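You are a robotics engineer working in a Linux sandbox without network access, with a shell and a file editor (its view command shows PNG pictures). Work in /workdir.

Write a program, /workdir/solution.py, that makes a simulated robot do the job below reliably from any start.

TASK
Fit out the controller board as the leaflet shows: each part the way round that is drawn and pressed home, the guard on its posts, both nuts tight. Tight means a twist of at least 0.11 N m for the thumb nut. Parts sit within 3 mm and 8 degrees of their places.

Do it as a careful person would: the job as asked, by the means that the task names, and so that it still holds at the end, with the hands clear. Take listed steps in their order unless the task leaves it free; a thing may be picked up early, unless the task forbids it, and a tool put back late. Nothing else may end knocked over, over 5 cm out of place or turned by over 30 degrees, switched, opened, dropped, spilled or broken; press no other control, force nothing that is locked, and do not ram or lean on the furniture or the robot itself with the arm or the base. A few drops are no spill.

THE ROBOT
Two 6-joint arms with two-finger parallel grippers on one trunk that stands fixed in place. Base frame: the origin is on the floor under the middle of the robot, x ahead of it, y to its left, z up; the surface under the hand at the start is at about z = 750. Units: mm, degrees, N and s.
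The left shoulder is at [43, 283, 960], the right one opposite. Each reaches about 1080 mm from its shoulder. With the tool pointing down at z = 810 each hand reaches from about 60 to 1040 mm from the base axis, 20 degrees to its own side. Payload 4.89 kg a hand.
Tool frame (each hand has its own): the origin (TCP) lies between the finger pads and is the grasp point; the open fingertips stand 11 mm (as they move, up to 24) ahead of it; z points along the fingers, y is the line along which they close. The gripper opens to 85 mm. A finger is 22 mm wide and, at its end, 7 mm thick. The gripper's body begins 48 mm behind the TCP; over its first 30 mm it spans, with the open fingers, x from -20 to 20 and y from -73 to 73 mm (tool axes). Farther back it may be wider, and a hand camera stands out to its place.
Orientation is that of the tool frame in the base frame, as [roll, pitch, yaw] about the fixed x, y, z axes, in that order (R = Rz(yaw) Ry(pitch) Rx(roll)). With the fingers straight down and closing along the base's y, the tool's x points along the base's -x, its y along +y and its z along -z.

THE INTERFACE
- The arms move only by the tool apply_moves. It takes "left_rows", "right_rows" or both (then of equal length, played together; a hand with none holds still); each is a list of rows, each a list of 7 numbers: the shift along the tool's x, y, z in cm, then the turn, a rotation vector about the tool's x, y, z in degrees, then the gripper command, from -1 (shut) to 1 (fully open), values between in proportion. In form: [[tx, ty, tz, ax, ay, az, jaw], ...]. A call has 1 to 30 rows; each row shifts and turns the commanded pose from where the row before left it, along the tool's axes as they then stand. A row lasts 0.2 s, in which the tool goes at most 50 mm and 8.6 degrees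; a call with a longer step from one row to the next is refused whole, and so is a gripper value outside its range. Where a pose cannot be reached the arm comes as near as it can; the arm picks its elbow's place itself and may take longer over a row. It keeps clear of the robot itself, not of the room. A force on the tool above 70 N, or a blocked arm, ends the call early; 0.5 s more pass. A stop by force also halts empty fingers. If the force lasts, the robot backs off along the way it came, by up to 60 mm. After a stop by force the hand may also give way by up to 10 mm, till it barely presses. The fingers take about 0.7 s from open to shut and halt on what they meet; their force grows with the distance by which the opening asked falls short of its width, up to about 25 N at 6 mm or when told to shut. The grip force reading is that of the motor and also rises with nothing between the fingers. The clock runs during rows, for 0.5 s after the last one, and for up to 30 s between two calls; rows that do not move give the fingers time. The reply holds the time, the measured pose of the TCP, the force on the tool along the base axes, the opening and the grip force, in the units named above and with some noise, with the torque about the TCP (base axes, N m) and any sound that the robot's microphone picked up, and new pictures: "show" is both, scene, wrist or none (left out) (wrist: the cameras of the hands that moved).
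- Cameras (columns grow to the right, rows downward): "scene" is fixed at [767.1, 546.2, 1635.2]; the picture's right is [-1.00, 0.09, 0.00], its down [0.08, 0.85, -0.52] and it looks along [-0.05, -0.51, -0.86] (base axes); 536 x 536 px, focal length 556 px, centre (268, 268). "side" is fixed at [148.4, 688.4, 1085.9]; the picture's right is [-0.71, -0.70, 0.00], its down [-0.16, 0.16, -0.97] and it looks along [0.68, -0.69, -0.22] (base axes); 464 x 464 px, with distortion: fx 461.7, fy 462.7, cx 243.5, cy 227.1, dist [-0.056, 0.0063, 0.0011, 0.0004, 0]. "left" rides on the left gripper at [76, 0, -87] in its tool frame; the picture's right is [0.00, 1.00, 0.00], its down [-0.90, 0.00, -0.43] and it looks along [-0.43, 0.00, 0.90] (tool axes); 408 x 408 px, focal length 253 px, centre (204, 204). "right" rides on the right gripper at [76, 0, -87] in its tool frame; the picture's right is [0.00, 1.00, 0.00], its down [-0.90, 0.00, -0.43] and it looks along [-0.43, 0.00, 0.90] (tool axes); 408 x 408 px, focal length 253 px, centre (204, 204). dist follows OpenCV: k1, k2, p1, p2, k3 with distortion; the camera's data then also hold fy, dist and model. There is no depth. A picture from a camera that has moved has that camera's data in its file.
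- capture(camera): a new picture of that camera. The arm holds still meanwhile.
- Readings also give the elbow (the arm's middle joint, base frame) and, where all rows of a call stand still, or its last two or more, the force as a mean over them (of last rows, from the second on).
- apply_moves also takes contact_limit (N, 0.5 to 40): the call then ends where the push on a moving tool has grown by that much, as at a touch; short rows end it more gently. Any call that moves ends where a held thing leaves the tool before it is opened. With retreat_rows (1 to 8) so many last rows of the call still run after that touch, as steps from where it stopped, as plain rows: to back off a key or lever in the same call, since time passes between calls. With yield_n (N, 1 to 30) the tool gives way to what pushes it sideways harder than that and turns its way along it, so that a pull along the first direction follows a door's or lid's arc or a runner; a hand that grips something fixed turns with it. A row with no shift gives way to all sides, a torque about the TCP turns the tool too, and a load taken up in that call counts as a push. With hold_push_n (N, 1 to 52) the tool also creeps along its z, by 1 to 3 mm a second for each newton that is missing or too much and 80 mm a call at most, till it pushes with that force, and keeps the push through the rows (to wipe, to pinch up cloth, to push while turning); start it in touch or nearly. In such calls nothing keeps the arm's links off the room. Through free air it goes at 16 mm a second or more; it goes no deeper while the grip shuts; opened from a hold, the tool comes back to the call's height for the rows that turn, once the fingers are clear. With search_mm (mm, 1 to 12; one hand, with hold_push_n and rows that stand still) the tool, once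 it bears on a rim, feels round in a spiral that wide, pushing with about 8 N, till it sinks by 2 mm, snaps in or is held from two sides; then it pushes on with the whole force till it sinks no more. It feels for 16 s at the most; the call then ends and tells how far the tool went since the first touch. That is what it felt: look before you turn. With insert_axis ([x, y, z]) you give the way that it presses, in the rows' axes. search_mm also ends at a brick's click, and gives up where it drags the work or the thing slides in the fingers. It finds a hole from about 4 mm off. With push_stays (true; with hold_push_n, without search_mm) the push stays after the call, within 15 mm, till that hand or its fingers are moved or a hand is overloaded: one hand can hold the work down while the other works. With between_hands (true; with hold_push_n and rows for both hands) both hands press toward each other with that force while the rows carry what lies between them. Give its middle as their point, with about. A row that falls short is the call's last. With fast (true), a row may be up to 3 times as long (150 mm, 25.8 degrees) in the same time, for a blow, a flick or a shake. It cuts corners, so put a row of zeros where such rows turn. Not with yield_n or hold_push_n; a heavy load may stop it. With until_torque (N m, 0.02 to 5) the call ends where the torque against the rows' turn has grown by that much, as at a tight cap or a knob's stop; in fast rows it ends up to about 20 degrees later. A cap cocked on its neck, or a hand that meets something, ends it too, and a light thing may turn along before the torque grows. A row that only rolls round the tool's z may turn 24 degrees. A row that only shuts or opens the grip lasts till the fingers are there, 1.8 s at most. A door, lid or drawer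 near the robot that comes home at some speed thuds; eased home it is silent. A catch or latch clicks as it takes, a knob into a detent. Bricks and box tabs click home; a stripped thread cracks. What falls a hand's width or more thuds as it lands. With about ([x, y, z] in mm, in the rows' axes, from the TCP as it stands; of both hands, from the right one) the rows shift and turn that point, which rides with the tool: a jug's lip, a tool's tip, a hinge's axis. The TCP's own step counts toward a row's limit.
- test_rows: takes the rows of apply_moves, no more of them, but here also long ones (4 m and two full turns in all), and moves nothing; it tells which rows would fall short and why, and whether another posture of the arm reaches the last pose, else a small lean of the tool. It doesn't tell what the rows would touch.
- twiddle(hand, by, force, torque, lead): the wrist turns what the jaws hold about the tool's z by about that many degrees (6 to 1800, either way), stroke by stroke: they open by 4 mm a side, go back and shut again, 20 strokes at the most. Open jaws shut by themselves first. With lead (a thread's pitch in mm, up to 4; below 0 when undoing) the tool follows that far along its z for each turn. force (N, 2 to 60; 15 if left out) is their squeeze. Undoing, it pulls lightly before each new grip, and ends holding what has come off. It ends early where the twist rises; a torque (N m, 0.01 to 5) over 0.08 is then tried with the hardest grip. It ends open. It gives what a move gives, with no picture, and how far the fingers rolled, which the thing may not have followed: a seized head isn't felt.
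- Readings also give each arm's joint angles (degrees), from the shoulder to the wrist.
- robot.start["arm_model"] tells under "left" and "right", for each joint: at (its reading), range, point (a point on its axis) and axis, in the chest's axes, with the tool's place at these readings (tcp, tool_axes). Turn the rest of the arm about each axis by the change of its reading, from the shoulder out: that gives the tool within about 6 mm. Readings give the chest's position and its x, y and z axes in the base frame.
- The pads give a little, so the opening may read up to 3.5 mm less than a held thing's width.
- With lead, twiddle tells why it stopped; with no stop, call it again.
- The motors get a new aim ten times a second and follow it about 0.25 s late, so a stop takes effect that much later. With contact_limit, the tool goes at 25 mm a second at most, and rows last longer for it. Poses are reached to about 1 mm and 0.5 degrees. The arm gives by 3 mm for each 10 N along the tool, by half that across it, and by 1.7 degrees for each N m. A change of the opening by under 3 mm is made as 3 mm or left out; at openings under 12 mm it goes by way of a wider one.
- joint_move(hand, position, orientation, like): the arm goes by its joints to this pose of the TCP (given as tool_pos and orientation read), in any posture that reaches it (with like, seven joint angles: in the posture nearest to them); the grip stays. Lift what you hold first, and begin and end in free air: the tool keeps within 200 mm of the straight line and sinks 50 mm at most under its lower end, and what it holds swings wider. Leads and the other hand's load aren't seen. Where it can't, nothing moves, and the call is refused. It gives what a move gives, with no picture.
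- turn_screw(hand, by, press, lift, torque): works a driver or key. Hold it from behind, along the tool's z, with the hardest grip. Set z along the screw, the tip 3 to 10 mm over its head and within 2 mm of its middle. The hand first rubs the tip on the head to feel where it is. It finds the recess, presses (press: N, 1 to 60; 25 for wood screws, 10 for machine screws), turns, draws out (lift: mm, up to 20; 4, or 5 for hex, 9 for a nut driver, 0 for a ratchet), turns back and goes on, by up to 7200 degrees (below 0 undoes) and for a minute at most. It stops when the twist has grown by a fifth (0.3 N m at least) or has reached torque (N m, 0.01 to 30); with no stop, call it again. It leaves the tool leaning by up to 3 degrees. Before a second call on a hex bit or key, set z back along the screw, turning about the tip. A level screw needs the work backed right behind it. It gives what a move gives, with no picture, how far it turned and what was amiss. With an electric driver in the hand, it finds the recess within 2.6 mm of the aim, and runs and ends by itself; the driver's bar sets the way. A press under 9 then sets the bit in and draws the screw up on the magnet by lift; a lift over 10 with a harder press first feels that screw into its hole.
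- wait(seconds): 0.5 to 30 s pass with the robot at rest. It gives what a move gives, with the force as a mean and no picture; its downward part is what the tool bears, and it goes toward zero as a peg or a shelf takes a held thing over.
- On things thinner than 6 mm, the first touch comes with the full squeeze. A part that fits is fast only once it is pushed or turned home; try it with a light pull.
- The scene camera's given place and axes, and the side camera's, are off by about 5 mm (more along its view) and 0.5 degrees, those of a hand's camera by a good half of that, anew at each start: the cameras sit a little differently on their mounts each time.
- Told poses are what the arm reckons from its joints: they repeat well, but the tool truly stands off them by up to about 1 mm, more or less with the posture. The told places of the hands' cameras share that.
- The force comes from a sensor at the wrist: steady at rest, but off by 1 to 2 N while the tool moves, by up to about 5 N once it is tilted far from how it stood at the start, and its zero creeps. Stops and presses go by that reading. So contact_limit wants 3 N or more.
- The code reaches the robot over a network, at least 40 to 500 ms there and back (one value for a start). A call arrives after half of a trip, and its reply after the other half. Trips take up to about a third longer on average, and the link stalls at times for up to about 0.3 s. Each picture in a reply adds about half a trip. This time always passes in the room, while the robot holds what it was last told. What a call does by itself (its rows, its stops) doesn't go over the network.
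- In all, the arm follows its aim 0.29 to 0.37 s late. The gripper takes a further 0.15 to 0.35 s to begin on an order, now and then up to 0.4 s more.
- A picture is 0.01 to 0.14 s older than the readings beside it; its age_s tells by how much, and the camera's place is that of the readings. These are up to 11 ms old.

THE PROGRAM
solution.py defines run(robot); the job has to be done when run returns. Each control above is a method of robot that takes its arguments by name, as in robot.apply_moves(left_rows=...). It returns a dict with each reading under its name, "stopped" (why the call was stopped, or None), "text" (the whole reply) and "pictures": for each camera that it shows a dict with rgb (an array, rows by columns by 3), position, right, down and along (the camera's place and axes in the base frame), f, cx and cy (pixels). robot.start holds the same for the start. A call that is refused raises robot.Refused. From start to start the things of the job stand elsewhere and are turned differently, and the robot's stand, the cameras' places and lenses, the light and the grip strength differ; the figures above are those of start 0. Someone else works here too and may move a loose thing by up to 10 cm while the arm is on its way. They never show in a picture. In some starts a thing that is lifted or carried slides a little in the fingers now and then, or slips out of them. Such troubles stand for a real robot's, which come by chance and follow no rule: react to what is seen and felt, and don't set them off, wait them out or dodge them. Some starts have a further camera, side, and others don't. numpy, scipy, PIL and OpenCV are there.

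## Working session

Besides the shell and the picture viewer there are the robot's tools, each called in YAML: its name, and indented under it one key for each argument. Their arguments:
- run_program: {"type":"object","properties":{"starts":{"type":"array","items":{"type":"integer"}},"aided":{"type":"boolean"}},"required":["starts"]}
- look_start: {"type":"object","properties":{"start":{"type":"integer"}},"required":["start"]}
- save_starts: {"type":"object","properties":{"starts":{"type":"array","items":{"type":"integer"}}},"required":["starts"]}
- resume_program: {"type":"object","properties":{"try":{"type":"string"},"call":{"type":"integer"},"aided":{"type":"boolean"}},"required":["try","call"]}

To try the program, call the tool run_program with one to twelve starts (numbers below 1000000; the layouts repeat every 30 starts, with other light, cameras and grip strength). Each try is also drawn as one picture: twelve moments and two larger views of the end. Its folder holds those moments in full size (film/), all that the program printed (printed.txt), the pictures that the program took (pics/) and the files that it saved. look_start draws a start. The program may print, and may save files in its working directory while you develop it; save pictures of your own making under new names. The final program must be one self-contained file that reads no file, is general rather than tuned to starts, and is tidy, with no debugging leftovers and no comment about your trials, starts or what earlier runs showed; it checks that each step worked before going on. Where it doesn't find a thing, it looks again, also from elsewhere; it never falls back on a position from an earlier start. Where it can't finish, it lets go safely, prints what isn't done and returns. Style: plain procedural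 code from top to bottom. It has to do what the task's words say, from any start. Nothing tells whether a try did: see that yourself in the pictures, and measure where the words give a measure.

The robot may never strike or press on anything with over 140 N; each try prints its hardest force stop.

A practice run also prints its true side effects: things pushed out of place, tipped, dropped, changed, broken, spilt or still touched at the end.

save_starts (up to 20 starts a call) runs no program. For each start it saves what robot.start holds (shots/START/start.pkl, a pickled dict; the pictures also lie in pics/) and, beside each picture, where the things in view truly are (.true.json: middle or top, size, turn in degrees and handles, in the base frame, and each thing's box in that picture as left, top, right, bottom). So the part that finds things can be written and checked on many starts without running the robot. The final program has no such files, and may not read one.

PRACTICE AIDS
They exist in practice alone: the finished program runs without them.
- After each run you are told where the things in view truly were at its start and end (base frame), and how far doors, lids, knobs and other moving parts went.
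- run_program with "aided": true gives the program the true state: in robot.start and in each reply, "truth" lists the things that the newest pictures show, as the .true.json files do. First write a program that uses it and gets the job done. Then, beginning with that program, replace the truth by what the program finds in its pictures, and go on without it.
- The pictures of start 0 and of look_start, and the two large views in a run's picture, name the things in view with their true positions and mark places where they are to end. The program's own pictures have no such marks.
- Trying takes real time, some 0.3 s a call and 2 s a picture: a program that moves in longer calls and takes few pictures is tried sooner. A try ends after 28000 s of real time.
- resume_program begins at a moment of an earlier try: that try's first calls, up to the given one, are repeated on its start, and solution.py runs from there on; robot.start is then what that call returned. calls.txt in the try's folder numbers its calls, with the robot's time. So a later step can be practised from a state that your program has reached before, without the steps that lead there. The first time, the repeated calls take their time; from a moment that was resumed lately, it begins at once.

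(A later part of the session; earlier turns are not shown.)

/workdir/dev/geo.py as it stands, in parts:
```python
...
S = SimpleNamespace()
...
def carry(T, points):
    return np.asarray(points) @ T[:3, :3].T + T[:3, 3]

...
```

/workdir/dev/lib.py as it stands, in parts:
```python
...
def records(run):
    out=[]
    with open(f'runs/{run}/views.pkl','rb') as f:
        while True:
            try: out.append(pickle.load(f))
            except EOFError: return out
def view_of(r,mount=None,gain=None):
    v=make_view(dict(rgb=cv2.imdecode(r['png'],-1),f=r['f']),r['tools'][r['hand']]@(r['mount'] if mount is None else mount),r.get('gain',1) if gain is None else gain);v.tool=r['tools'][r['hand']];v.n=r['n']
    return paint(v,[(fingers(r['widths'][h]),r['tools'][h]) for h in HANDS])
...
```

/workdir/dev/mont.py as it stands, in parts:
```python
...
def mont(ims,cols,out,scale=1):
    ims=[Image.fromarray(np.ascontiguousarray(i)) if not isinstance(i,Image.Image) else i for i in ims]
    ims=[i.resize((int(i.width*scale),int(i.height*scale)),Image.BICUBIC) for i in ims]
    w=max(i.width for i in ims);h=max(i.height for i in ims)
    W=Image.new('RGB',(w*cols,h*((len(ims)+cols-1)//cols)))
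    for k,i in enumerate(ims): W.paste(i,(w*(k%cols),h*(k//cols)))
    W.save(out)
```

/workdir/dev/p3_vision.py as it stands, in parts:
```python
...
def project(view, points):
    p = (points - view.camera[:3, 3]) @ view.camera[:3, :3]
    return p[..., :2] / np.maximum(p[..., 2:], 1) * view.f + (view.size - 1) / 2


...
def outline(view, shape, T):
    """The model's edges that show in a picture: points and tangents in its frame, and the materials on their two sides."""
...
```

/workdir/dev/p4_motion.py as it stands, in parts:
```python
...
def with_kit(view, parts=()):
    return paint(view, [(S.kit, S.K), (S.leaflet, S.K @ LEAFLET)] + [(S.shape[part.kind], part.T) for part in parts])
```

run_program:
  starts: [61,64,66,77,78,79,80,81,82,83,84,85]
  aided: true

```text
start 61: the program ran to its end; ended at 1840 s after 676 calls; force stops 0; side effects: none; picture: runs/016_start61/film.png
truly, at the start (base frame, mm): driver guard middle [815.0, -225.0, 768.0], turned 0.0 degrees; processor module middle [697.0, 214.0, 761.0], turned 27.0 degrees; display module middle [712.0, 290.0, 761.0], turned 77.0 degrees; driver module middle [702.0, 359.0, 761.0], turned 55.0 degrees; driver module middle [824.0, 382.0, 757.0], turned -174.0 degrees; driver module middle [869.0, 383.0, 757.0], turned 170.0 degrees; terminal plug middle [894.0, 300.0, 760.0], turned 32.0 degrees; terminal plug middle [765.0, 312.0, 760.0], turned 87.0 degrees; terminal plug middle [881.0, 243.0, 760.0], turned -179.0 degrees; red fuse middle [723.0, -44.0, 757.0], turned 13.0 degrees; blue fuse middle [760.0, -266.0, 757.0], turned -96.0 degrees; relay middle [816.0, -270.0, 762.0], turned -46.0 degrees; relay middle [788.0, -157.0, 762.0], turned 159.0 degrees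; speed knob middle [697.0, -197.0, 761.0], turned -42.0 degrees; thumb nut middle [701.0, 69.0, 760.0], turned -175.0 degrees; thumb nut middle [708.0, 10.0, 760.0], turned 39.0 degrees
truly, at the end (base frame, mm): driver guard middle [828.0, 79.0, 800.0], turned 90.0 degrees; processor module middle [781.0, 122.0, 777.0], turned -90.0 degrees; display module middle [781.0, 62.0, 777.0], turned -90.0 degrees; driver module middle [827.0, 38.0, 782.0], turned -90.0 degrees; driver module middle [828.0, 78.0, 782.0], turned -90.0 degrees; driver module middle [828.0, 118.0, 782.0], turned -90.0 degrees; terminal plug middle [872.0, 118.0, 781.0], turned -90.0 degrees; terminal plug middle [871.0, 38.0, 780.0], turned 90.0 degrees; terminal plug middle [871.0, 78.0, 780.0], turned -89.0 degrees; red fuse middle [781.0, 22.0, 779.0], turned -90.0 degrees; blue fuse middle [782.0, -5.0, 779.0], turned -90.0 degrees; relay middle [867.0, -36.0, 786.0], turned -90.0 degrees; relay middle [826.0, -36.0, 786.0], turned -90.0 degrees; speed knob middle [781.0, -42.0, 784.0], turned -4.0 degrees; thumb nut middle [827.0, 6.0, 808.0], turned 158.0 degrees; thumb nut middle [827.0, 150.0, 808.0], turned 33.0 degrees
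failed []

start 64: the program ran to its end; ended at 1781 s after 608 calls; force stops 0; side effects: none; picture: runs/016_start64/film.png
truly, at the start (base frame, mm): driver guard middle [815.0, -275.0, 768.0], turned 0.0 degrees; processor module middle [703.0, 165.0, 761.0], turned 160.0 degrees; display module middle [860.0, 262.0, 762.0], turned 162.0 degrees; driver module middle [686.0, 68.0, 757.0], turned -65.0 degrees; driver module middle [708.0, 331.0, 758.0], turned 148.0 degrees; driver module middle [696.0, 108.0, 761.0], turned -171.0 degrees; terminal plug middle [794.0, 311.0, 760.0], turned -4.0 degrees; terminal plug middle [883.0, 211.0, 760.0], turned -119.0 degrees; terminal plug middle [838.0, 176.0, 760.0], turned -93.0 degrees; red fuse middle [780.0, -319.0, 757.0], turned -89.0 degrees; blue fuse middle [705.0, -113.0, 757.0], turned 155.0 degrees; relay middle [738.0, -329.0, 761.0], turned 53.0 degrees; relay middle [828.0, -316.0, 762.0], turned -58.0 degrees; speed knob middle [895.0, -328.0, 760.0], turned 127.0 degrees; thumb nut middle [753.0, 310.0, 760.0], turned -75.0 degrees; thumb nut middle [788.0, -216.0, 760.0], turned -173.0 degrees
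truly, at the end (base frame, mm): driver guard middle [827.0, 29.0, 800.0], turned 90.0 degrees; processor module middle [781.0, 72.0, 777.0], turned -90.0 degrees; display module middle [781.0, 12.0, 778.0], turned -90.0 degrees; driver module middle [827.0, -12.0, 782.0], turned -90.0 degrees; driver module middle [827.0, 68.0, 782.0], turned -90.0 degrees; driver module middle [827.0, 28.0, 782.0], turned -90.0 degrees; terminal plug middle [871.0, 68.0, 781.0], turned -90.0 degrees; terminal plug middle [871.0, -12.0, 781.0], turned 89.0 degrees; terminal plug middle [871.0, 28.0, 780.0], turned -90.0 degrees; red fuse middle [781.0, -28.0, 779.0], turned 90.0 degrees; blue fuse middle [781.0, -55.0, 779.0], turned -90.0 degrees; relay middle [826.0, -86.0, 786.0], turned -91.0 degrees; relay middle [867.0, -86.0, 786.0], turned -90.0 degrees; speed knob middle [781.0, -92.0, 784.0], turned 124.0 degrees; thumb nut middle [827.0, 100.0, 808.0], turned -138.0 degrees; thumb nut middle [827.0, -44.0, 808.0], turned -164.0 degrees
failed []

start 66: the program ran to its end; ended at 1935 s after 597 calls; force stops 0; side effects: none; picture: runs/016_start66/film.png
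truly, at the start (base frame, mm): driver guard middle [715.0, -125.0, 768.0], turned 0.0 degrees; processor module middle [654.0, 308.0, 761.0], turned 173.0 degrees; display module middle [642.0, 479.0, 759.0], turned -73.0 degrees; driver module middle [614.0, 416.0, 761.0], turned 87.0 degrees; driver module middle [790.0, 401.0, 761.0], turned -166.0 degrees; driver module middle [807.0, 347.0, 760.0], turned -44.0 degrees; terminal plug middle [738.0, 381.0, 760.0], turned -88.0 degrees; terminal plug middle [809.0, 437.0, 759.0], turned 137.0 degrees; terminal plug middle [614.0, 248.0, 760.0], turned -112.0 degrees; red fuse middle [742.0, -3.0, 757.0], turned 28.0 degrees; blue fuse middle [581.0, 203.0, 753.0], turned -94.0 degrees; relay middle [619.0, 105.0, 762.0], turned -10.0 degrees; relay middle [732.0, -45.0, 762.0], turned 20.0 degrees; speed knob middle [622.0, 65.0, 762.0], turned -90.0 degrees; thumb nut middle [593.0, 478.0, 756.0], turned 35.0 degrees; thumb nut middle [616.0, 8.0, 760.0], turned -94.0 degrees
truly, at the end (base frame, mm): driver guard middle [727.0, 179.0, 800.0], turned -90.0 degrees; processor module middle [681.0, 223.0, 777.0], turned -90.0 degrees; display module middle [681.0, 163.0, 777.0], turned -90.0 degrees; driver module middle [727.0, 220.0, 782.0], turned -90.0 degrees; driver module middle [727.0, 180.0, 782.0], turned -90.0 degrees; driver module middle [727.0, 140.0, 782.0], turned -90.0 degrees; terminal plug middle [771.0, 140.0, 781.0], turned -90.0 degrees; terminal plug middle [771.0, 220.0, 781.0], turned -90.0 degrees; terminal plug middle [771.0, 180.0, 780.0], turned 90.0 degrees; red fuse middle [681.0, 124.0, 779.0], turned -90.0 degrees; blue fuse middle [681.0, 97.0, 779.0], turned 90.0 degrees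; relay middle [726.0, 66.0, 786.0], turned -90.0 degrees; relay middle [767.0, 66.0, 785.0], turned -90.0 degrees; speed knob middle [681.0, 60.0, 784.0], turned -92.0 degrees; thumb nut middle [727.0, 108.0, 808.0], turned 46.0 degrees; thumb nut middle [727.0, 252.0, 808.0], turned 123.0 degrees
failed []

start 77: the program ran to its end; ended at 1970 s after 647 calls; force stops 0; side effects: none; picture: runs/016_start77/film.png
truly, at the start (base frame, mm): driver guard middle [815.0, -175.0, 768.0], turned 0.0 degrees; processor module middle [792.0, 241.0, 761.0], turned -176.0 degrees; display module middle [825.0, 427.0, 757.0], turned 14.0 degrees; driver module middle [895.0, 327.0, 761.0], turned -95.0 degrees; driver module middle [683.0, 413.0, 757.0], turned -151.0 degrees; driver module middle [779.0, 350.0, 761.0], turned 41.0 degrees; terminal plug middle [761.0, 427.0, 759.0], turned -158.0 degrees; terminal plug middle [840.0, 268.0, 760.0], turned 27.0 degrees; terminal plug middle [789.0, 298.0, 760.0], turned -116.0 degrees; red fuse middle [860.0, -101.0, 757.0], turned 40.0 degrees; blue fuse middle [821.0, -217.0, 757.0], turned -60.0 degrees; relay middle [696.0, -4.0, 761.0], turned 168.0 degrees; relay middle [703.0, 38.0, 762.0], turned 42.0 degrees; speed knob middle [717.0, 250.0, 762.0], turned -10.0 degrees; thumb nut middle [709.0, 342.0, 760.0], turned -28.0 degrees; thumb nut middle [722.0, 100.0, 760.0], turned -90.0 degrees
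truly, at the end (base frame, mm): driver guard middle [827.0, 128.0, 800.0], turned 90.0 degrees; processor module middle [781.0, 171.0, 777.0], turned -90.0 degrees; display module middle [782.0, 111.0, 777.0], turned -90.0 degrees; driver module middle [827.0, 128.0, 782.0], turned -90.0 degrees; driver module middle [828.0, 88.0, 782.0], turned -90.0 degrees; driver module middle [827.0, 168.0, 782.0], turned -90.0 degrees; terminal plug middle [871.0, 168.0, 781.0], turned -90.0 degrees; terminal plug middle [872.0, 88.0, 780.0], turned 90.0 degrees; terminal plug middle [872.0, 128.0, 781.0], turned -89.0 degrees; red fuse middle [782.0, 71.0, 779.0], turned -90.0 degrees; blue fuse middle [781.0, 44.0, 779.0], turned 90.0 degrees; relay middle [868.0, 14.0, 785.0], turned -90.0 degrees; relay middle [827.0, 14.0, 786.0], turned -90.0 degrees; speed knob middle [782.0, 7.0, 784.0], turned -69.0 degrees; thumb nut middle [828.0, 56.0, 808.0], turned -79.0 degrees; thumb nut middle [827.0, 200.0, 808.0], turned -103.0 degrees
failed []

start 78: the program ran to its end; ended at 2328 s after 893 calls; force stops 0; side effects: none; picture: runs/016_start78/film.png
truly, at the start (base frame, mm): driver guard middle [815.0, -225.0, 768.0], turned 0.0 degrees; processor module middle [783.0, 285.0, 761.0], turned 90.0 degrees; display module middle [882.0, 226.0, 762.0], turned -88.0 degrees; driver module middle [693.0, 179.0, 760.0], turned -167.0 degrees; driver module middle [832.0, 220.0, 761.0], turned -77.0 degrees; driver module middle [708.0, 119.0, 761.0], turned -119.0 degrees; terminal plug middle [698.0, 356.0, 760.0], turned -51.0 degrees; terminal plug middle [785.0, 360.0, 760.0], turned -96.0 degrees; terminal plug middle [890.0, 368.0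, 760.0], turned 39.0 degrees; red fuse middle [709.0, 88.0, 757.0], turned -21.0 degrees; blue fuse middle [702.0, -111.0, 757.0], turned 108.0 degrees; relay middle [824.0, -92.0, 762.0], turned 2.0 degrees; relay middle [702.0, -158.0, 762.0], turned 131.0 degrees; speed knob middle [746.0, -148.0, 762.0], turned 84.0 degrees; thumb nut middle [745.0, -97.0, 760.0], turned -141.0 degrees; thumb nut middle [690.0, 54.0, 756.0], turned 3.0 degrees
truly, at the end (base frame, mm): driver guard middle [830.0, 81.0, 800.0], turned 90.0 degrees; processor module middle [783.0, 124.0, 777.0], turned -90.0 degrees; display module middle [784.0, 64.0, 777.0], turned -90.0 degrees; driver module middle [830.0, 80.0, 782.0], turned -90.0 degrees; driver module middle [829.0, 120.0, 782.0], turned -90.0 degrees; driver module middle [830.0, 40.0, 782.0], turned -90.0 degrees; terminal plug middle [874.0, 121.0, 780.0], turned -90.0 degrees; terminal plug middle [874.0, 81.0, 780.0], turned -90.0 degrees; terminal plug middle [874.0, 41.0, 780.0], turned -90.0 degrees; red fuse middle [784.0, 24.0, 779.0], turned -90.0 degrees; blue fuse middle [784.0, -3.0, 779.0], turned 90.0 degrees; relay middle [829.0, -34.0, 786.0], turned -90.0 degrees; relay middle [870.0, -33.0, 786.0], turned -90.0 degrees; speed knob middle [784.0, -40.0, 784.0], turned 24.0 degrees; thumb nut middle [829.0, 152.0, 808.0], turned -98.0 degrees; thumb nut middle [830.0, 8.0, 808.0], turned -24.0 degrees
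failed []

start 79: the program ran to its end; ended at 1765 s after 608 calls; force stops 0; side effects: none; picture: runs/016_start79/film.png
truly, at the start (base frame, mm): driver guard middle [715.0, -175.0, 768.0], turned 0.0 degrees; processor module middle [559.0, 257.0, 757.0], turned 88.0 degrees; display module middle [645.0, 329.0, 761.0], turned 31.0 degrees; driver module middle [806.0, 303.0, 760.0], turned -30.0 degrees; driver module middle [674.0, 380.0, 761.0], turned 166.0 degrees; driver module middle [725.0, 428.0, 759.0], turned 90.0 degrees; terminal plug middle [782.0, 407.0, 760.0], turned 35.0 degrees; terminal plug middle [605.0, 47.0, 760.0], turned -161.0 degrees; terminal plug middle [592.0, 389.0, 758.0], turned -56.0 degrees; red fuse middle [706.0, -49.0, 757.0], turned -10.0 degrees; blue fuse middle [744.0, -112.0, 757.0], turned 30.0 degrees; relay middle [689.0, 245.0, 762.0], turned 21.0 degrees; relay middle [601.0, -81.0, 762.0], turned 165.0 degrees; speed knob middle [595.0, 308.0, 761.0], turned 62.0 degrees; thumb nut middle [614.0, 183.0, 760.0], turned -144.0 degrees; thumb nut middle [662.0, -50.0, 760.0], turned -16.0 degrees
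truly, at the end (base frame, mm): driver guard middle [726.0, 129.0, 800.0], turned 90.0 degrees; processor module middle [680.0, 172.0, 778.0], turned -90.0 degrees; display module middle [681.0, 112.0, 778.0], turned -90.0 degrees; driver module middle [727.0, 88.0, 782.0], turned -90.0 degrees; driver module middle [727.0, 128.0, 782.0], turned -90.0 degrees; driver module middle [727.0, 168.0, 782.0], turned -90.0 degrees; terminal plug middle [771.0, 128.0, 780.0], turned -90.0 degrees; terminal plug middle [771.0, 88.0, 780.0], turned -90.0 degrees; terminal plug middle [771.0, 168.0, 781.0], turned -90.0 degrees; red fuse middle [681.0, 72.0, 779.0], turned 90.0 degrees; blue fuse middle [681.0, 45.0, 779.0], turned 90.0 degrees; relay middle [726.0, 14.0, 786.0], turned -90.0 degrees; relay middle [767.0, 14.0, 786.0], turned -90.0 degrees; speed knob middle [681.0, 8.0, 784.0], turned 31.0 degrees; thumb nut middle [727.0, 56.0, 808.0], turned -169.0 degrees; thumb nut middle [726.0, 200.0, 808.0], turned -65.0 degrees
failed []

start 80: the program ran to its end; ended at 1981 s after 668 calls; force stops 0; side effects: none; picture: runs/016_start80/film.png
truly, at the start (base frame, mm): driver guard middle [715.0, -275.0, 768.0], turned 0.0 degrees; processor module middle [778.0, 252.0, 762.0], turned 178.0 degrees; display module middle [605.0, 322.0, 757.0], turned 43.0 degrees; driver module middle [714.0, -147.0, 761.0], turned 141.0 degrees; driver module middle [590.0, 101.0, 760.0], turned -160.0 degrees; driver module middle [677.0, 215.0, 761.0], turned -8.0 degrees; terminal plug middle [773.0, 145.0, 760.0], turned 12.0 degrees; terminal plug middle [767.0, 330.0, 758.0], turned -116.0 degrees; terminal plug middle [591.0, 163.0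, 757.0], turned -71.0 degrees; red fuse middle [719.0, -198.0, 757.0], turned -2.0 degrees; blue fuse middle [606.0, -154.0, 757.0], turned -176.0 degrees; relay middle [607.0, -246.0, 762.0], turned -44.0 degrees; relay middle [684.0, -319.0, 762.0], turned -89.0 degrees; speed knob middle [658.0, -152.0, 762.0], turned 154.0 degrees; thumb nut middle [783.0, -168.0, 760.0], turned -73.0 degrees; thumb nut middle [622.0, -50.0, 760.0], turned 176.0 degrees
truly, at the end (base frame, mm): driver guard middle [727.0, 29.0, 800.0], turned 90.0 degrees; processor module middle [682.0, 72.0, 777.0], turned -90.0 degrees; display module middle [682.0, 13.0, 777.0], turned -90.0 degrees; driver module middle [728.0, 69.0, 782.0], turned -90.0 degrees; driver module middle [728.0, -11.0, 782.0], turned -90.0 degrees; driver module middle [728.0, 29.0, 782.0], turned -90.0 degrees; terminal plug middle [772.0, 68.0, 780.0], turned -90.0 degrees; terminal plug middle [772.0, 28.0, 780.0], turned -90.0 degrees; terminal plug middle [772.0, -12.0, 781.0], turned -90.0 degrees; red fuse middle [682.0, -27.0, 779.0], turned 90.0 degrees; blue fuse middle [682.0, -54.0, 779.0], turned 90.0 degrees; relay middle [727.0, -85.0, 785.0], turned -90.0 degrees; relay middle [768.0, -86.0, 785.0], turned -90.0 degrees; speed knob middle [682.0, -91.0, 784.0], turned 135.0 degrees; thumb nut middle [728.0, -43.0, 808.0], turned 53.0 degrees; thumb nut middle [728.0, 101.0, 808.0], turned 163.0 degrees
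failed []

start 81: the program ran to its end; ended at 2023 s after 655 calls; force stops 0; side effects: none; picture: runs/016_start81/film.png
truly, at the start (base frame, mm): driver guard middle [765.0, -325.0, 768.0], turned 0.0 degrees; processor module middle [655.0, 23.0, 761.0], turned 49.0 degrees; display module middle [637.0, 187.0, 759.0], turned -165.0 degrees; driver module middle [639.0, 237.0, 759.0], turned -153.0 degrees; driver module middle [723.0, 114.0, 762.0], turned 154.0 degrees; driver module middle [692.0, 103.0, 761.0], turned -4.0 degrees; terminal plug middle [794.0, 91.0, 760.0], turned 100.0 degrees; terminal plug middle [647.0, 137.0, 759.0], turned -133.0 degrees; terminal plug middle [713.0, 250.0, 760.0], turned 28.0 degrees; red fuse middle [724.0, -222.0, 757.0], turned 20.0 degrees; blue fuse middle [663.0, -171.0, 757.0], turned 9.0 degrees; relay middle [767.0, -270.0, 762.0], turned 25.0 degrees; relay middle [669.0, -203.0, 762.0], turned 28.0 degrees; speed knob middle [715.0, 191.0, 762.0], turned -133.0 degrees; thumb nut middle [858.0, 151.0, 756.0], turned -45.0 degrees; thumb nut middle [645.0, -286.0, 758.0], turned 167.0 degrees
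truly, at the end (base frame, mm): driver guard middle [778.0, -21.0, 800.0], turned 90.0 degrees; processor module middle [732.0, 23.0, 777.0], turned -90.0 degrees; display module middle [732.0, -38.0, 778.0], turned -90.0 degrees; driver module middle [778.0, -62.0, 782.0], turned -90.0 degrees; driver module middle [778.0, -21.0, 782.0], turned -90.0 degrees; driver module middle [778.0, 19.0, 782.0], turned -90.0 degrees; terminal plug middle [822.0, -21.0, 780.0], turned 90.0 degrees; terminal plug middle [822.0, -61.0, 780.0], turned -90.0 degrees; terminal plug middle [822.0, 19.0, 780.0], turned -90.0 degrees; red fuse middle [732.0, -77.0, 779.0], turned 90.0 degrees; blue fuse middle [732.0, -104.0, 779.0], turned -90.0 degrees; relay middle [818.0, -135.0, 786.0], turned -90.0 degrees; relay middle [777.0, -135.0, 785.0], turned -90.0 degrees; speed knob middle [732.0, -141.0, 784.0], turned -154.0 degrees; thumb nut middle [778.0, -93.0, 808.0], turned 88.0 degrees; thumb nut middle [778.0, 51.0, 808.0], turned 170.0 degrees
failed []

start 82: the program ran to its end; ended at 1956 s after 697 calls; force stops 0; side effects: none; picture: runs/016_start82/film.png
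truly, at the start (base frame, mm): driver guard middle [765.0, -125.0, 768.0], turned 0.0 degrees; processor module middle [730.0, 508.0, 757.0], turned 176.0 degrees; display module middle [830.0, 453.0, 762.0], turned 91.0 degrees; driver module middle [852.0, 412.0, 759.0], turned 0.0 degrees; driver module middle [642.0, 477.0, 757.0], turned 158.0 degrees; driver module middle [728.0, 424.0, 761.0], turned 111.0 degrees; terminal plug middle [718.0, 368.0, 760.0], turned -1.0 degrees; terminal plug middle [785.0, 402.0, 760.0], turned 104.0 degrees; terminal plug middle [638.0, 362.0, 757.0], turned 163.0 degrees; red fuse middle [681.0, 16.0, 757.0], turned -10.0 degrees; blue fuse middle [706.0, -174.0, 756.0], turned -90.0 degrees; relay middle [773.0, -69.0, 762.0], turned 147.0 degrees; relay middle [666.0, 289.0, 762.0], turned -91.0 degrees; speed knob middle [645.0, 91.0, 761.0], turned -117.0 degrees; thumb nut middle [668.0, 237.0, 760.0], turned 56.0 degrees; thumb nut middle [643.0, -47.0, 756.0], turned -99.0 degrees
truly, at the end (base frame, mm): driver guard middle [777.0, 179.0, 800.0], turned -90.0 degrees; processor module middle [731.0, 223.0, 778.0], turned -90.0 degrees; display module middle [731.0, 163.0, 777.0], turned -91.0 degrees; driver module middle [777.0, 139.0, 782.0], turned -90.0 degrees; driver module middle [777.0, 179.0, 782.0], turned -90.0 degrees; driver module middle [777.0, 219.0, 782.0], turned -90.0 degrees; terminal plug middle [821.0, 179.0, 781.0], turned -90.0 degrees; terminal plug middle [821.0, 219.0, 780.0], turned -90.0 degrees; terminal plug middle [821.0, 139.0, 780.0], turned -90.0 degrees; red fuse middle [732.0, 123.0, 779.0], turned 90.0 degrees; blue fuse middle [732.0, 96.0, 779.0], turned -90.0 degrees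; relay middle [777.0, 65.0, 786.0], turned -90.0 degrees; relay middle [817.0, 65.0, 786.0], turned -90.0 degrees; speed knob middle [731.0, 59.0, 784.0], turned -150.0 degrees; thumb nut middle [777.0, 251.0, 808.0], turned 35.0 degrees; thumb nut middle [777.0, 107.0, 808.0], turned -105.0 degrees
failed []

start 83: the program ran to its end; ended at 1857 s after 655 calls; force stops 0; side effects: none; picture: runs/016_start83/film.png
truly, at the start (base frame, mm): driver guard middle [765.0, -275.0, 768.0], turned 0.0 degrees; processor module middle [637.0, 155.0, 760.0], turned -158.0 degrees; display module middle [671.0, 219.0, 762.0], turned -157.0 degrees; driver module middle [848.0, 280.0, 761.0], turned 1.0 degrees; driver module middle [641.0, 109.0, 758.0], turned 180.0 degrees; driver module middle [778.0, 160.0, 764.0], turned 11.0 degrees; terminal plug middle [705.0, 332.0, 758.0], turned 73.0 degrees; terminal plug middle [728.0, 234.0, 760.0], turned -148.0 degrees; terminal plug middle [774.0, 317.0, 760.0], turned -9.0 degrees; red fuse middle [644.0, -185.0, 755.0], turned -180.0 degrees; blue fuse middle [779.0, -214.0, 757.0], turned -11.0 degrees; relay middle [744.0, -223.0, 762.0], turned -132.0 degrees; relay middle [766.0, -319.0, 762.0], turned 84.0 degrees; speed knob middle [665.0, -135.0, 762.0], turned 65.0 degrees; thumb nut middle [669.0, 293.0, 760.0], turned -100.0 degrees; thumb nut middle [711.0, 160.0, 760.0], turned 135.0 degrees
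truly, at the end (base frame, mm): driver guard middle [777.0, 29.0, 800.0], turned 90.0 degrees; processor module middle [731.0, 73.0, 777.0], turned -90.0 degrees; display module middle [731.0, 13.0, 778.0], turned -90.0 degrees; driver module middle [777.0, 29.0, 782.0], turned -90.0 degrees; driver module middle [777.0, -11.0, 782.0], turned -90.0 degrees; driver module middle [777.0, 69.0, 782.0], turned -90.0 degrees; terminal plug middle [821.0, 29.0, 780.0], turned -90.0 degrees; terminal plug middle [821.0, 69.0, 780.0], turned -90.0 degrees; terminal plug middle [821.0, -11.0, 781.0], turned 90.0 degrees; red fuse middle [731.0, -27.0, 779.0], turned -90.0 degrees; blue fuse middle [731.0, -54.0, 779.0], turned -90.0 degrees; relay middle [817.0, -85.0, 786.0], turned -89.0 degrees; relay middle [776.0, -85.0, 785.0], turned -90.0 degrees; speed knob middle [731.0, -91.0, 784.0], turned 64.0 degrees; thumb nut middle [777.0, -43.0, 808.0], turned -157.0 degrees; thumb nut middle [777.0, 101.0, 808.0], turned -161.0 degrees
failed []

start 84: the program ran to its end; ended at 1663 s after 582 calls; force stops 0; side effects: none; picture: runs/016_start84/film.png
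truly, at the start (base frame, mm): driver guard middle [715.0, -175.0, 768.0], turned 0.0 degrees; processor module middle [642.0, 290.0, 766.0], turned 0.0 degrees; display module middle [625.0, 334.0, 761.0], turned 93.0 degrees; driver module middle [736.0, 277.0, 761.0], turned 60.0 degrees; driver module middle [732.0, 313.0, 761.0], turned 11.0 degrees; driver module middle [596.0, 385.0, 761.0], turned -140.0 degrees; terminal plug middle [646.0, 244.0, 760.0], turned 74.0 degrees; terminal plug middle [606.0, 223.0, 760.0], turned -137.0 degrees; terminal plug middle [793.0, 411.0, 760.0], turned 19.0 degrees; red fuse middle [628.0, -9.0, 757.0], turned 8.0 degrees; blue fuse middle [622.0, 80.0, 757.0], turned 17.0 degrees; relay middle [666.0, -231.0, 760.0], turned -138.0 degrees; relay middle [606.0, -72.0, 762.0], turned -89.0 degrees; speed knob middle [740.0, -111.0, 762.0], turned -170.0 degrees; thumb nut middle [771.0, 360.0, 760.0], turned -119.0 degrees; thumb nut middle [754.0, -48.0, 760.0], turned 165.0 degrees
truly, at the end (base frame, mm): driver guard middle [726.0, 130.0, 800.0], turned 90.0 degrees; processor module middle [680.0, 173.0, 777.0], turned -90.0 degrees; display module middle [680.0, 113.0, 777.0], turned -90.0 degrees; driver module middle [726.0, 130.0, 782.0], turned -90.0 degrees; driver module middle [726.0, 170.0, 782.0], turned -90.0 degrees; driver module middle [726.0, 90.0, 782.0], turned -90.0 degrees; terminal plug middle [770.0, 130.0, 780.0], turned -90.0 degrees; terminal plug middle [770.0, 90.0, 780.0], turned -90.0 degrees; terminal plug middle [770.0, 170.0, 781.0], turned -90.0 degrees; red fuse middle [680.0, 74.0, 779.0], turned -90.0 degrees; blue fuse middle [680.0, 47.0, 779.0], turned -90.0 degrees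; relay middle [766.0, 16.0, 786.0], turned -90.0 degrees; relay middle [725.0, 16.0, 786.0], turned -90.0 degrees; speed knob middle [680.0, 10.0, 784.0], turned -154.0 degrees; thumb nut middle [725.0, 202.0, 808.0], turned -16.0 degrees; thumb nut middle [726.0, 58.0, 808.0], turned 79.0 degrees
failed []

start 85: the program ran to its end; ended at 1986 s after 637 calls; force stops 0; side effects: none; picture: runs/016_start85/film.png
truly, at the start (base frame, mm): driver guard middle [865.0, -125.0, 768.0], turned 0.0 degrees; processor module middle [912.0, 481.0, 759.0], turned -37.0 degrees; display module middle [779.0, 381.0, 761.0], turned 13.0 degrees; driver module middle [788.0, 476.0, 760.0], turned 102.0 degrees; driver module middle [759.0, 302.0, 761.0], turned 56.0 degrees; driver module middle [965.0, 357.0, 757.0], turned -55.0 degrees; terminal plug middle [876.0, 396.0, 760.0], turned 107.0 degrees; terminal plug middle [926.0, 408.0, 760.0], turned -160.0 degrees; terminal plug middle [749.0, 478.0, 757.0], turned 15.0 degrees; red fuse middle [766.0, -23.0, 757.0], turned 7.0 degrees; blue fuse middle [843.0, -165.0, 757.0], turned -42.0 degrees; relay middle [912.0, -25.0, 774.0], turned -90.0 degrees; relay middle [741.0, 25.0, 760.0], turned -26.0 degrees; speed knob middle [877.0, -61.0, 762.0], turned -169.0 degrees; thumb nut middle [854.0, 299.0, 760.0], turned -132.0 degrees; thumb nut middle [745.0, 119.0, 758.0], turned 143.0 degrees
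truly, at the end (base frame, mm): driver guard middle [877.0, 178.0, 800.0], turned -90.0 degrees; processor module middle [831.0, 221.0, 777.0], turned -90.0 degrees; display module middle [831.0, 162.0, 777.0], turned -90.0 degrees; driver module middle [877.0, 178.0, 782.0], turned -90.0 degrees; driver module middle [877.0, 218.0, 782.0], turned -90.0 degrees; driver module middle [877.0, 138.0, 782.0], turned -90.0 degrees; terminal plug middle [921.0, 138.0, 780.0], turned -90.0 degrees; terminal plug middle [921.0, 178.0, 780.0], turned 90.0 degrees; terminal plug middle [921.0, 218.0, 780.0], turned 90.0 degrees; red fuse middle [831.0, 122.0, 779.0], turned 90.0 degrees; blue fuse middle [831.0, 95.0, 779.0], turned -90.0 degrees; relay middle [876.0, 64.0, 786.0], turned -90.0 degrees; relay middle [917.0, 64.0, 786.0], turned -89.0 degrees; speed knob middle [831.0, 58.0, 784.0], turned -132.0 degrees; thumb nut middle [877.0, 250.0, 808.0], turned -67.0 degrees; thumb nut middle [877.0, 106.0, 808.0], turned 125.0 degrees
failed []
```

```bash
cd /workdir; for d in runs/016_*; do echo "== $d"; grep -E "SETBACK|FAILED|Traceback|STAGING|NUDGE|FINISHED|UNSEEN|MISSED|TURNED|thud|crack|>> apply_moves .*(force|block|left the)" $d/log.txt | cut -c1-170; done; grep -h twiddle runs/016_start61/moves.txt | cut -c1-700
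```

```text
== runs/016_start61
  567.5       >> apply_moves stopped in row 21 (left hand): the held thing left the tool; the commanded pose is now the measured one
  573.7 SETBACK plug the left hand was stopped: stopped in row 21 (left hand): the held thing left the tool; the commanded pose is now the measured one
  707.7       >> apply_moves stopped in row 25 (right hand): the held thing left the tool; the commanded pose is now the measured one
  714.5 SETBACK plug the right hand was stopped: stopped in row 25 (right hand): the held thing left the tool; the commanded pose is now the measured one
  979.7       >> apply_moves stopped in row 3 (right hand): the held thing left the tool; the commanded pose is now the measured one
  982.1 SETBACK blue fuse the right hand was stopped: stopped in row 3 (right hand): the held thing left the tool; the commanded pose is now the measured one
 1003.8 SETBACK blue fuse the blue fuse is not where it was
== runs/016_start64
  762.0 MISSED plug [ 0.49 -0.18  6.41]
  795.5 STAGING red fuse right False 19.0 10 11.6
 1392.2 BOARD UNSEEN
== runs/016_start66
  335.5 STAGING driver left True 24.0 10 13.9
  652.0       >> apply_moves stopped in row 2 (right hand): the held thing left the tool; the commanded pose is now the measured one
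 1506.8       >> apply_moves stopped in row 2 (left hand): the held thing left the tool; the commanded pose is now the measured one
== runs/016_start77
  259.6       >> apply_moves stopped in row 2 (right hand): the held thing left the tool; the commanded pose is now the measured one
  731.4 STAGING plug left True 28.0 10 10.3
  873.4 STAGING red fuse right False 19.1 10 18.3
 1780.0       >> apply_moves stopped in row 2 (left hand): the held thing left the tool; the commanded pose is now the measured one
== runs/016_start78
  270.5       >> apply_moves stopped in row 2 (left hand): the held thing left the tool; the commanded pose is now the measured one
  676.7 BOARD UNSEEN
  694.6 MISSED plug [-0.29  1.14  7.61]
  710.6 MISSED plug [-0.09  1.04  7.61]
  723.7 MISSED plug [-1.39  0.44  7.81]
  737.0 MISSED plug [ 1.01 -0.16  7.41]
  754.0 MISSED plug [ 0.71 -0.66  7.31]
  770.0 MISSED plug [0.01 1.94 7.11]
  781.5 MISSED plug [-3.19  0.74  7.31]
  792.0 MISSED plug [2.91 0.54 6.71]
  813.5 BOARD UNSEEN
  826.8 MISSED plug [-0.69  0.66  8.9 ]
  837.0 MISSED plug [0.11 0.86 8.7 ]
  853.1 MISSED plug [-1.39  0.46  8.7 ]
  964.9 BOARD UNSEEN
  978.1 MISSED plug [0.87 0.21 7.89]
  990.9 MISSED plug [0.57 0.21 6.99]
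 1017.6 SETBACK plug the plug does not sit right
 1089.2 BOARD UNSEEN
 1133.1 SETBACK plug the plug does not go home
 1177.4 FINISHED plug ('terminal plug', [875.0, 40.0, 780.0], -90.0, 0) wanted [874.38  40.68 778.94]
 1233.1 SETBACK red fuse the left hand finds no free way
 1269.4 SETBACK red fuse the red fuse is not where it was
 1527.8 BOARD UNSEEN
 1547.5 BOARD UNSEEN
 1922.3       >> apply_moves stopped in row 2 (left hand): the held thing left the tool; the commanded pose is now the measured one
== runs/016_start79
  159.6       >> apply_moves stopped in row 2 (right hand): the held thing left the tool; the commanded pose is now the measured one
  607.7       >> apply_moves stopped in row 2 (right hand): the held thing left the tool; the commanded pose is now the measured one
  822.3 STAGING red fuse right False 19.0 10 10.7
== runs/016_start80
  782.1 SETBACK red fuse the fingers did not get hold of the red fuse
  813.9 SETBACK red fuse the fingers did not get hold of the red fuse
  822.6 STAGING red fuse right False 19.1 10 16.3
  865.7 NUDGE red fuse right [ 0.87 -0.5   0.  ] 0.0 -7.0
  997.8 STAGING blue fuse right True 20.0 10 13.0
 1018.6       >> apply_moves stopped in row 4 (right hand): the held thing left the tool; the commanded pose is now the measured one
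 1024.0 SETBACK blue fuse the right hand was stopped: stopped in row 4 (right hand): the held thing left the tool; the commanded pose is now the measured one
 1067.8 STAGING blue fuse right False 19.0 10 9.7
 1721.6 STAGING nut right False 19.4 10 9.3
== runs/016_start81
  291.4 MISSED driver [0.38 0.24 3.97]
  848.1 NUDGE red fuse right [-0.26  0.97  0.  ] 0.0 -6.6
  884.1 STAGING red fuse right True 23.0 10 14.5
 1045.9 STAGING blue fuse left False 19.1 10 15.9
 1072.3 SETBACK blue fuse the fingers did not get hold of the blue fuse
 1084.1 STAGING blue fuse left False 19.1 10 14.4
 1760.0 STAGING nut left False 19.4 10 9.4
== runs/016_start82
  732.3 BOARD UNSEEN
 1562.0 SETBACK nut the nut is not where it was
== runs/016_start83
  137.6       >> apply_moves stopped in row 13 (left hand): the held thing left the tool; the commanded pose is now the measured one
  142.1 SETBACK driver the left hand was stopped: stopped in row 13 (left hand): the held thing left the tool; the commanded pose is now the measured one
  249.6       >> apply_moves stopped in row 2 (right hand): the held thing left the tool; the commanded pose is now the measured one
  838.3 STAGING red fuse left False 19.0 6.5 13.7
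 1353.3       >> apply_moves stopped in row 9 (right hand): the held thing left the tool; the commanded pose is now the measured one
 1355.7 SETBACK guard the right hand was stopped: stopped in row 9 (right hand): the held thing left the tool; the commanded pose is now the measured one
 1475.4 BOARD UNSEEN
 1675.5 BOARD UNSEEN
== runs/016_start84
  520.2       >> apply_moves stopped in row 2 (right hand): the held thing left the tool; the commanded pose is now the measured one
== runs/016_start85
  325.6 SETBACK driver the driver cannot be pressed
  665.9 STAGING plug left False 20.0 10 6.0
  718.8 STAGING plug left False 20.0 6.5 6.2
  969.9 STAGING red fuse right False 19.0 10 10.5
 1224.5 MISSED blue fuse [ 0.19 -0.44  5.35]
646 1532.8 cpu 0.0 twiddle left 0 {'by': 1800, 'force': 15, 'torque': 0.16, 'lead': 0.8} [827.5, 150.2, 834.0] [179.3, -0.3, 19.3] [0.0, 0.4, 0.1] 29.4 fingers rolled: 1060.0 | strokes: 7
647 1593.2 cpu 0.0 twiddle left 0 {'by': 1800, 'force': 15, 'torque': 0.16, 'lead': 0.8} [826.8, 149.8, 832.5] [179.7, 0.3, 18.8] [-0.3, 0.6, 0.0] 29.4 fingers rolled: 900.0 | strokes: 6
648 1626.2 cpu 0.0 twiddle left 0 {'by': 1800, 'force': 15, 'torque': 0.16, 'lead': 0.8} [827.2, 149.9, 831.4] [-179.4, 0.0, 153.3] [-0.6, 1.2, 0.3] 29.4 fingers rolled: 204.0 | strokes: 4 | stopped: the twist at the wrist rose to the torque asked for
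670 1738.4 cpu 0.0 twiddle right 0 {'by': 1800, 'force': 15, 'torque': 0.16, 'lead': 0.8} [828.1, 7.1, 832.6] [-179.2, 0.5, 50.2] [-0.4, -0.1, -0.7] 29.4 fingers rolled: 1060.0 | strokes: 7
671 1798.7 cpu 0.0 twiddle right 0 {'by': 1800, 'force': 15, 'torque': 0.16, 'lead': 0.8} [827.3, 6.3, 830.6] [-178.9, 0.4, 50.1] [-0.5, 0.5, -0.7] 29.4 fingers rolled: 900.0 | strokes: 6
672 1831.4 cpu 0.0 twiddle right 0 {'by': 1800, 'force': 15, 'torque': 0.16, 'lead': 0.8} [827.0, 6.7, 829.5] [179.8, -1.1, -173.4] [0.0, 0.1, -0.2] 29.4 fingers rolled: 204.0 | strokes: 4 | stopped: the twist at the wrist rose to the torque asked for
```

View /workdir/runs/016_start78/film.png

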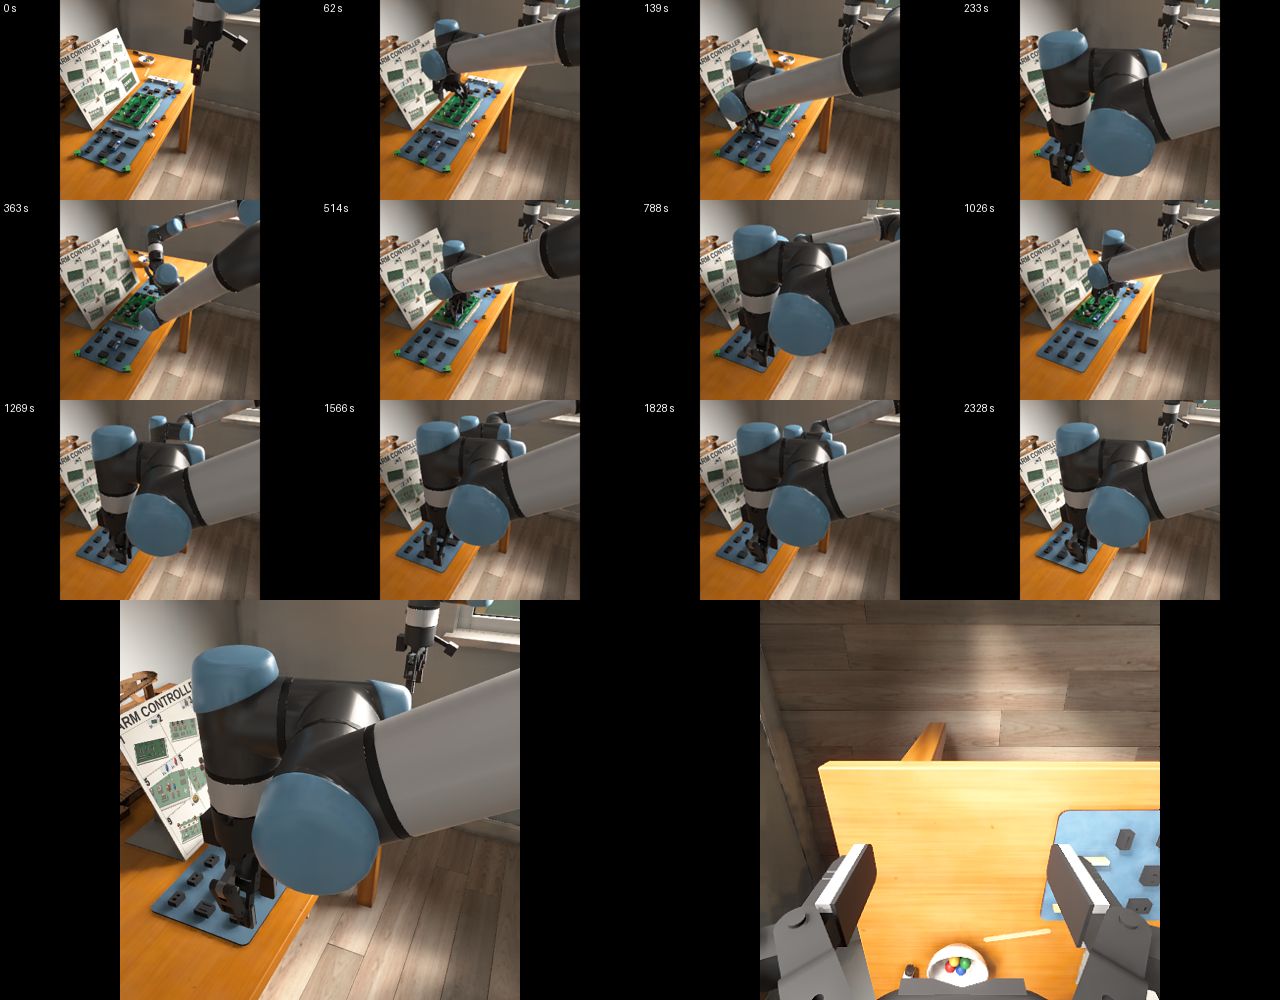

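```bash
cd /workdir; awk '$1>640 && $1<1280' runs/016_start78/log.txt | grep -vE "homed|bear" | cut -c1-230; cat dev/fv.py
```

```text
  653.8 other hand sees [-0.34 -0.98 -1.03] [1.46 1.94 0.55] score 0.86 0.33
  653.8 take 20.0 [ 0.26  0.   -0.97] [-6.98  0.    2.99] 12.3
  666.4 shut 19.9 20.0 37.8 [-2.5, -3.3, -2.9]
  676.7 kit [ 2.56 -1.61  0.04] [-0.   -0.   -0.06] 0.17
  676.7 BOARD UNSEEN
  676.7 glance plug [0.06 0.01 0.05] 0.0 score 0.8 0.33
  694.6 MISSED plug [-0.29  1.14  7.61]
  710.6 MISSED plug [-0.09  1.04  7.61]
  723.7 MISSED plug [-1.39  0.44  7.81]
  737.0 MISSED plug [ 1.01 -0.16  7.41]
  754.0 MISSED plug [ 0.71 -0.66  7.31]
  770.0 MISSED plug [0.01 1.94 7.11]
  781.5 MISSED plug [-3.19  0.74  7.31]
  792.0 MISSED plug [2.91 0.54 6.71]
  805.4 other hand sees [ 2.15  0.27 -0.81] [0.2  7.25 0.  ] score 0.82 0.31
  813.5 kit [3.1  0.67 0.42] [ 0.  -0.  -0.1] 0.13
  813.5 BOARD UNSEEN
  813.5 glance plug [-1.51 -0.08 -1.14] 0.0 score 0.66 0.28
  826.8 MISSED plug [-0.69  0.66  8.9 ]
  837.0 MISSED plug [0.11 0.86 8.7 ]
  853.1 MISSED plug [-1.39  0.46  8.7 ]
  863.0       >> apply_moves heard: snap
  869.1 IN plug [3.21 0.46 1.5 ]
  875.2 kit [ 4.45 -0.81  0.07] [-0.   -0.    0.06] 0.16
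  875.2 glance plug [-3.31  0.33 -1.89] 0.0 score 0.63 0.23
  890.1 pressed -0.36 10 [-8.7, -4.3, 32.5]
  898.8 kit [3.73 0.62 1.07] [0.   0.   0.07] 0.29
  898.8 glance plug [-0.44 -0.46 -0.21] 0.0 score 0.5 0.3
  898.8 SEATED plug ('terminal plug', [874.0, 79.0, 780.0], -89.0, 0) wanted [873.58  78.88 780.08]
  898.8 ===== plug call 420
  909.7 kit [-1.5   0.66 -1.16] [-0.01  0.    0.11] 0.57
  909.7 inspect plug left [889.72 368.84 758.5 ] moved [-0.71 -0.85 -1.41] 0.2 tilt 90.0 score 1.1 0.44 ('terminal plug', [890.0, 369.0, 760.0], 39.0, 90)
  909.7 plan plug left 20.0 10 [-1.  0. -0.] [-2.53  0.   -4.15] 8.3
  916.8 glance plug [ 0.05 -0.12  0.03] 0.0 score 1.0 0.39
  925.8 shut 19.9 20.0 38.9 [-0.8, -0.5, -0.2]
  940.5 other hand sees [-0.96  0.36 -0.81] [ 0.24  1.14 -1.3 ] score 0.79 0.31
  940.5 take 20.0 [ 0.26  0.   -0.97] [-0.55  0.    9.89] 9.2
  952.5 shut 19.9 20.0 39.4 [-2.3, -2.4, -3.6]
  964.9 kit [ 2.29 -0.82  0.12] [-0.01 -0.   -0.12] 0.16
  964.9 BOARD UNSEEN
  964.9 glance plug [ 0.42 -0.08  0.28] 0.1 score 0.75 0.3
  978.1 MISSED plug [0.87 0.21 7.89]
  990.9 MISSED plug [0.57 0.21 6.99]
 1003.3 IN plug [-3.43  0.51  0.79]
 1013.8 pressed -3.67 5 [-0.3, 0.1, -0.3]
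 1017.6 kit [ 2.03 -0.39  0.61] [-0.   -0.    0.01] 0.19
 1017.6 glance plug [ 3.16 -0.63  1.53] 0.1 score 0.09 0.11
 1017.6 SETBACK plug the plug does not sit right
 1029.7 kit [1.17 0.68 0.08] [-0.    0.02  0.09] 0.33
 1029.7 inspect plug left [854.68  42.83 771.19] moved [-19.03   2.82  -7.93] 90.0 tilt 90.0 score 1.01 0.4 ('terminal plug', [855.0, 42.0, 773.0], -91.0, 90)
 1029.7 plan plug left 20.0 6.5 [-0.97  0.   -0.26] [ 3.88  0.   -3.53] 14.7
 1042.5 glance plug [-0.21 -0.09 -0.1 ] 0.0 score 0.6 0.49
 1051.3 shut 19.9 20.0 39.7 [-0.4, -1.1, 0.1]
 1066.2 other hand sees [ 0.22 -0.91 -1.54] [ 0.34 -0.4   0.72] score 0.86 0.31
 1066.2 take 20.0 [ 0.26  0.   -0.97] [-0.55  0.    9.89] 9.2
 1078.4 shut 19.9 20.0 40.1 [-2.9, -3.0, -3.7]
 1089.2 kit [ 1.52 -0.97  0.47] [-0.   -0.   -0.15] 0.17
 1089.2 BOARD UNSEEN
 1089.2 glance plug [-0.18 -0.18 -0.12] 0.1 score 0.76 0.3
 1096.8       >> apply_moves heard: snap
 1106.6 IN plug [0.81 0.06 0.18]
 1112.4 kit [ 1.47 -0.69 -0.04] [-0.   -0.    0.03] 0.17
 1112.4 glance plug [-1.72  0.33 -0.88] 0.1 score 0.66 0.32
 1127.2 pressed 0.84 5 [-9.4, -7.6, 38.4]
 1133.1 SETBACK plug the plug does not go home
 1144.6 kit [0.61 0.88 0.01] [-0.02  0.02  0.07] 0.34
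 1144.6 inspect plug left [874.62  40.73 779.47] moved [0.25 0.05 0.53] 0.7 tilt 0.0 score 0.61 0.49 ('terminal plug', [875.0, 40.0, 780.0], -90.0, 0)
 1168.5 pressed 0.22 0 [-8.8, 2.4, 37.3]
 1177.4 FINISHED plug ('terminal plug', [875.0, 40.0, 780.0], -90.0, 0) wanted [874.38  40.68 778.94]
 1177.4 ===== red fuse call 558
 1189.5 kit [0.03 0.22 0.12] [-0.    0.    0.04] 0.23
 1189.5 inspect red fuse left [712.51  89.18 755.12] moved [-0.   -0.4  -0.25] 0.6 tilt 90.0 score 0.95 0.32 ('red fuse', [713.0, 89.0, 757.0], -12.0, 90)
 1189.5 plan red fuse right 19.0 10 [ 0. -1.  0.] [ 0.   -1.24 -5.95] 13.6
 1204.9 kit [ 0.48 -0.72  0.96] [-0.   -0.    0.03] 0.18
 1204.9 glance red fuse [-0.53 -1.22 -0.32] 0.0 score 0.65 0.17
 1214.0 shut 19.2 19.0 34.9 [-0.7, -0.3, 0.4]
 1228.4 other hand sees [ 2.69  0.91 -1.29] [-4.2   0.19  1.04] score 0.7 0.36
 1228.4 take 5.5 [ 0.26  0.   -0.97] [3.5  0.   8.42] 10.8
 1233.1 SETBACK red fuse the left hand finds no free way
 1246.6 put down [ 815.62 -167.67  755.44] [0.52 0.   1.51] 0
 1261.0 kit [ 0.44 -1.07  1.29] [-0.01 -0.   -0.11] 0.26
 1261.0 inspect red fuse right [ 815.28 -166.26  756.53] moved [-0.79  2.48 -0.2 ] 2.6 tilt 90.0 score 0.84 0.24 ('red fuse', [815.0, -166.0, 757.0], -7.0, 90)
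 1261.0 plan red fuse right 19.0 10 [ 0. -1.  0.] [ 0.   -1.74 -5.95] 13.2
 1269.4 glance red fuse [-0.48  0.51 -0.24] 0.0 score 0.0 0.0
 1269.4 SETBACK red fuse the red fuse is not where it was
 1279.1 kit [ 0.13 -0.03  0.11] [-0.   -0.   -0.06] 0.27
 1279.1 inspect red fuse right [ 861.2  -184.38  756.65] moved [ 45.95 -18.06   0.04] 0.9 tilt 90.0 score 0.89 0.29 ('red fuse', [861.0, -184.0, 757.0], -8.0, 90)
 1279.1 plan red fuse right 19.0 3.5 [ 0.  1. -0.] [0.   1.74 0.05] 14.2
exec(open('dev/lib.py').read())
def fits(run):
    out=[]
    with open(f'runs/{run}/fits.pkl','rb') as f:
        while True:
            try: out.append(pickle.load(f))
            except EOFError: return out
if __name__=='__main__':
    run=sys.argv[1];t0,t1=map(float,sys.argv[2:4]);R={r['n']:r for r in records(run)};ims=[]
    half=float(sys.argv[4]) if len(sys.argv)>4 else 28
    for f in fits(run):
        if t0<=f['time']<=t1:
            for n in f['ns']:
                v=view_of(R[n]);c=carry(f['T'],S.shape[f['kind']].middle)
                a=crop(v,c,half,300);b=crop(v,c,half,300,fits=[(S.shape[f['kind']],f['T'])])
                cv2.putText(a,'%d %.0f %s %.2f'%(n,R[n]['time'],f['tag'][:12],f['score']),(2,12),0,.45,(255,255,0))
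                ims.append(np.vstack([a,b]))
    mont(ims,min(len(ims),6),'pics/a.png')
```

```bash
cd /workdir; export OMP_NUM_THREADS=1; cat dev/bv.py; cat > dev/bv2.py <<'EOF'
exec(open('dev/fv.py').read().split("if __name__")[0])
ims=[]
for a in sys.argv[1:]:
    run,t=a.split(':');run='016_start'+run if len(run)<4 else run;t=float(t)
    r=min(records(run),key=lambda r:abs(r['time']-t));v=view_of(r);S.K=r['K']
    im=cv2.resize(v.rgb,None,fx=1.5,fy=1.5,interpolation=cv2.INTER_CUBIC);raw=im.copy()
    e=outline(with_kit(v),S.board,S.K)
    for u,w in project(v,carry(S.K,e.points))*1.5+.25: cv2.circle(im,(int(round(u)),int(round(w))),1,(255,0,255),-1)
    cv2.putText(im,a,(2,14),0,.5,(255,255,0));ims.append(im)
mont(ims,min(3,len(ims)),'pics/a.png',.9)
EOF
python dev/bv2.py 78:676.7 78:964.9 78:1527.8 64:1392.2 82:732.3 83:1475.4
```

```text
exec(open('dev/lib.py').read())
run=sys.argv[1];R={r['n']:r for r in records(run)};ims=[]
print([(r['n'],round(r['time']),r['tag'][:9]) for r in R.values() if r['tag'].startswith('seat')])
for n in map(int,sys.argv[2:]):
    r=R[n];S.K=r['K'];v=with_kit(view_of(r));s=2.2
    res=[]
    for dy in (0,1,2,3):
        K,sh=refine([v],S.board,shifted(S.K,dy*EY),(5,4,3,2.5,2,1.5),stiffness(S.K,(2,2,.5),(.02,.02,.2)));res.append((sh,K));print(n,dy,K[:3,3]-S.K[:3,3],round(sh,2))
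    K=max(res,key=lambda e:e[0])[1]
    im=cv2.resize(v.rgb,None,fx=s,fy=s,interpolation=cv2.INTER_CUBIC);im=(255*(im/255.)**.75).astype('u1')
    e=outline(v,S.board,K)
    for u,w in (project(v,carry(K,e.points))+.5)*s: im[min(int(w),len(im)-1),min(int(u),len(im)-1)]=(255,0,255)
    ims.append(im)
mont(ims,2,'pics/a.png')
```

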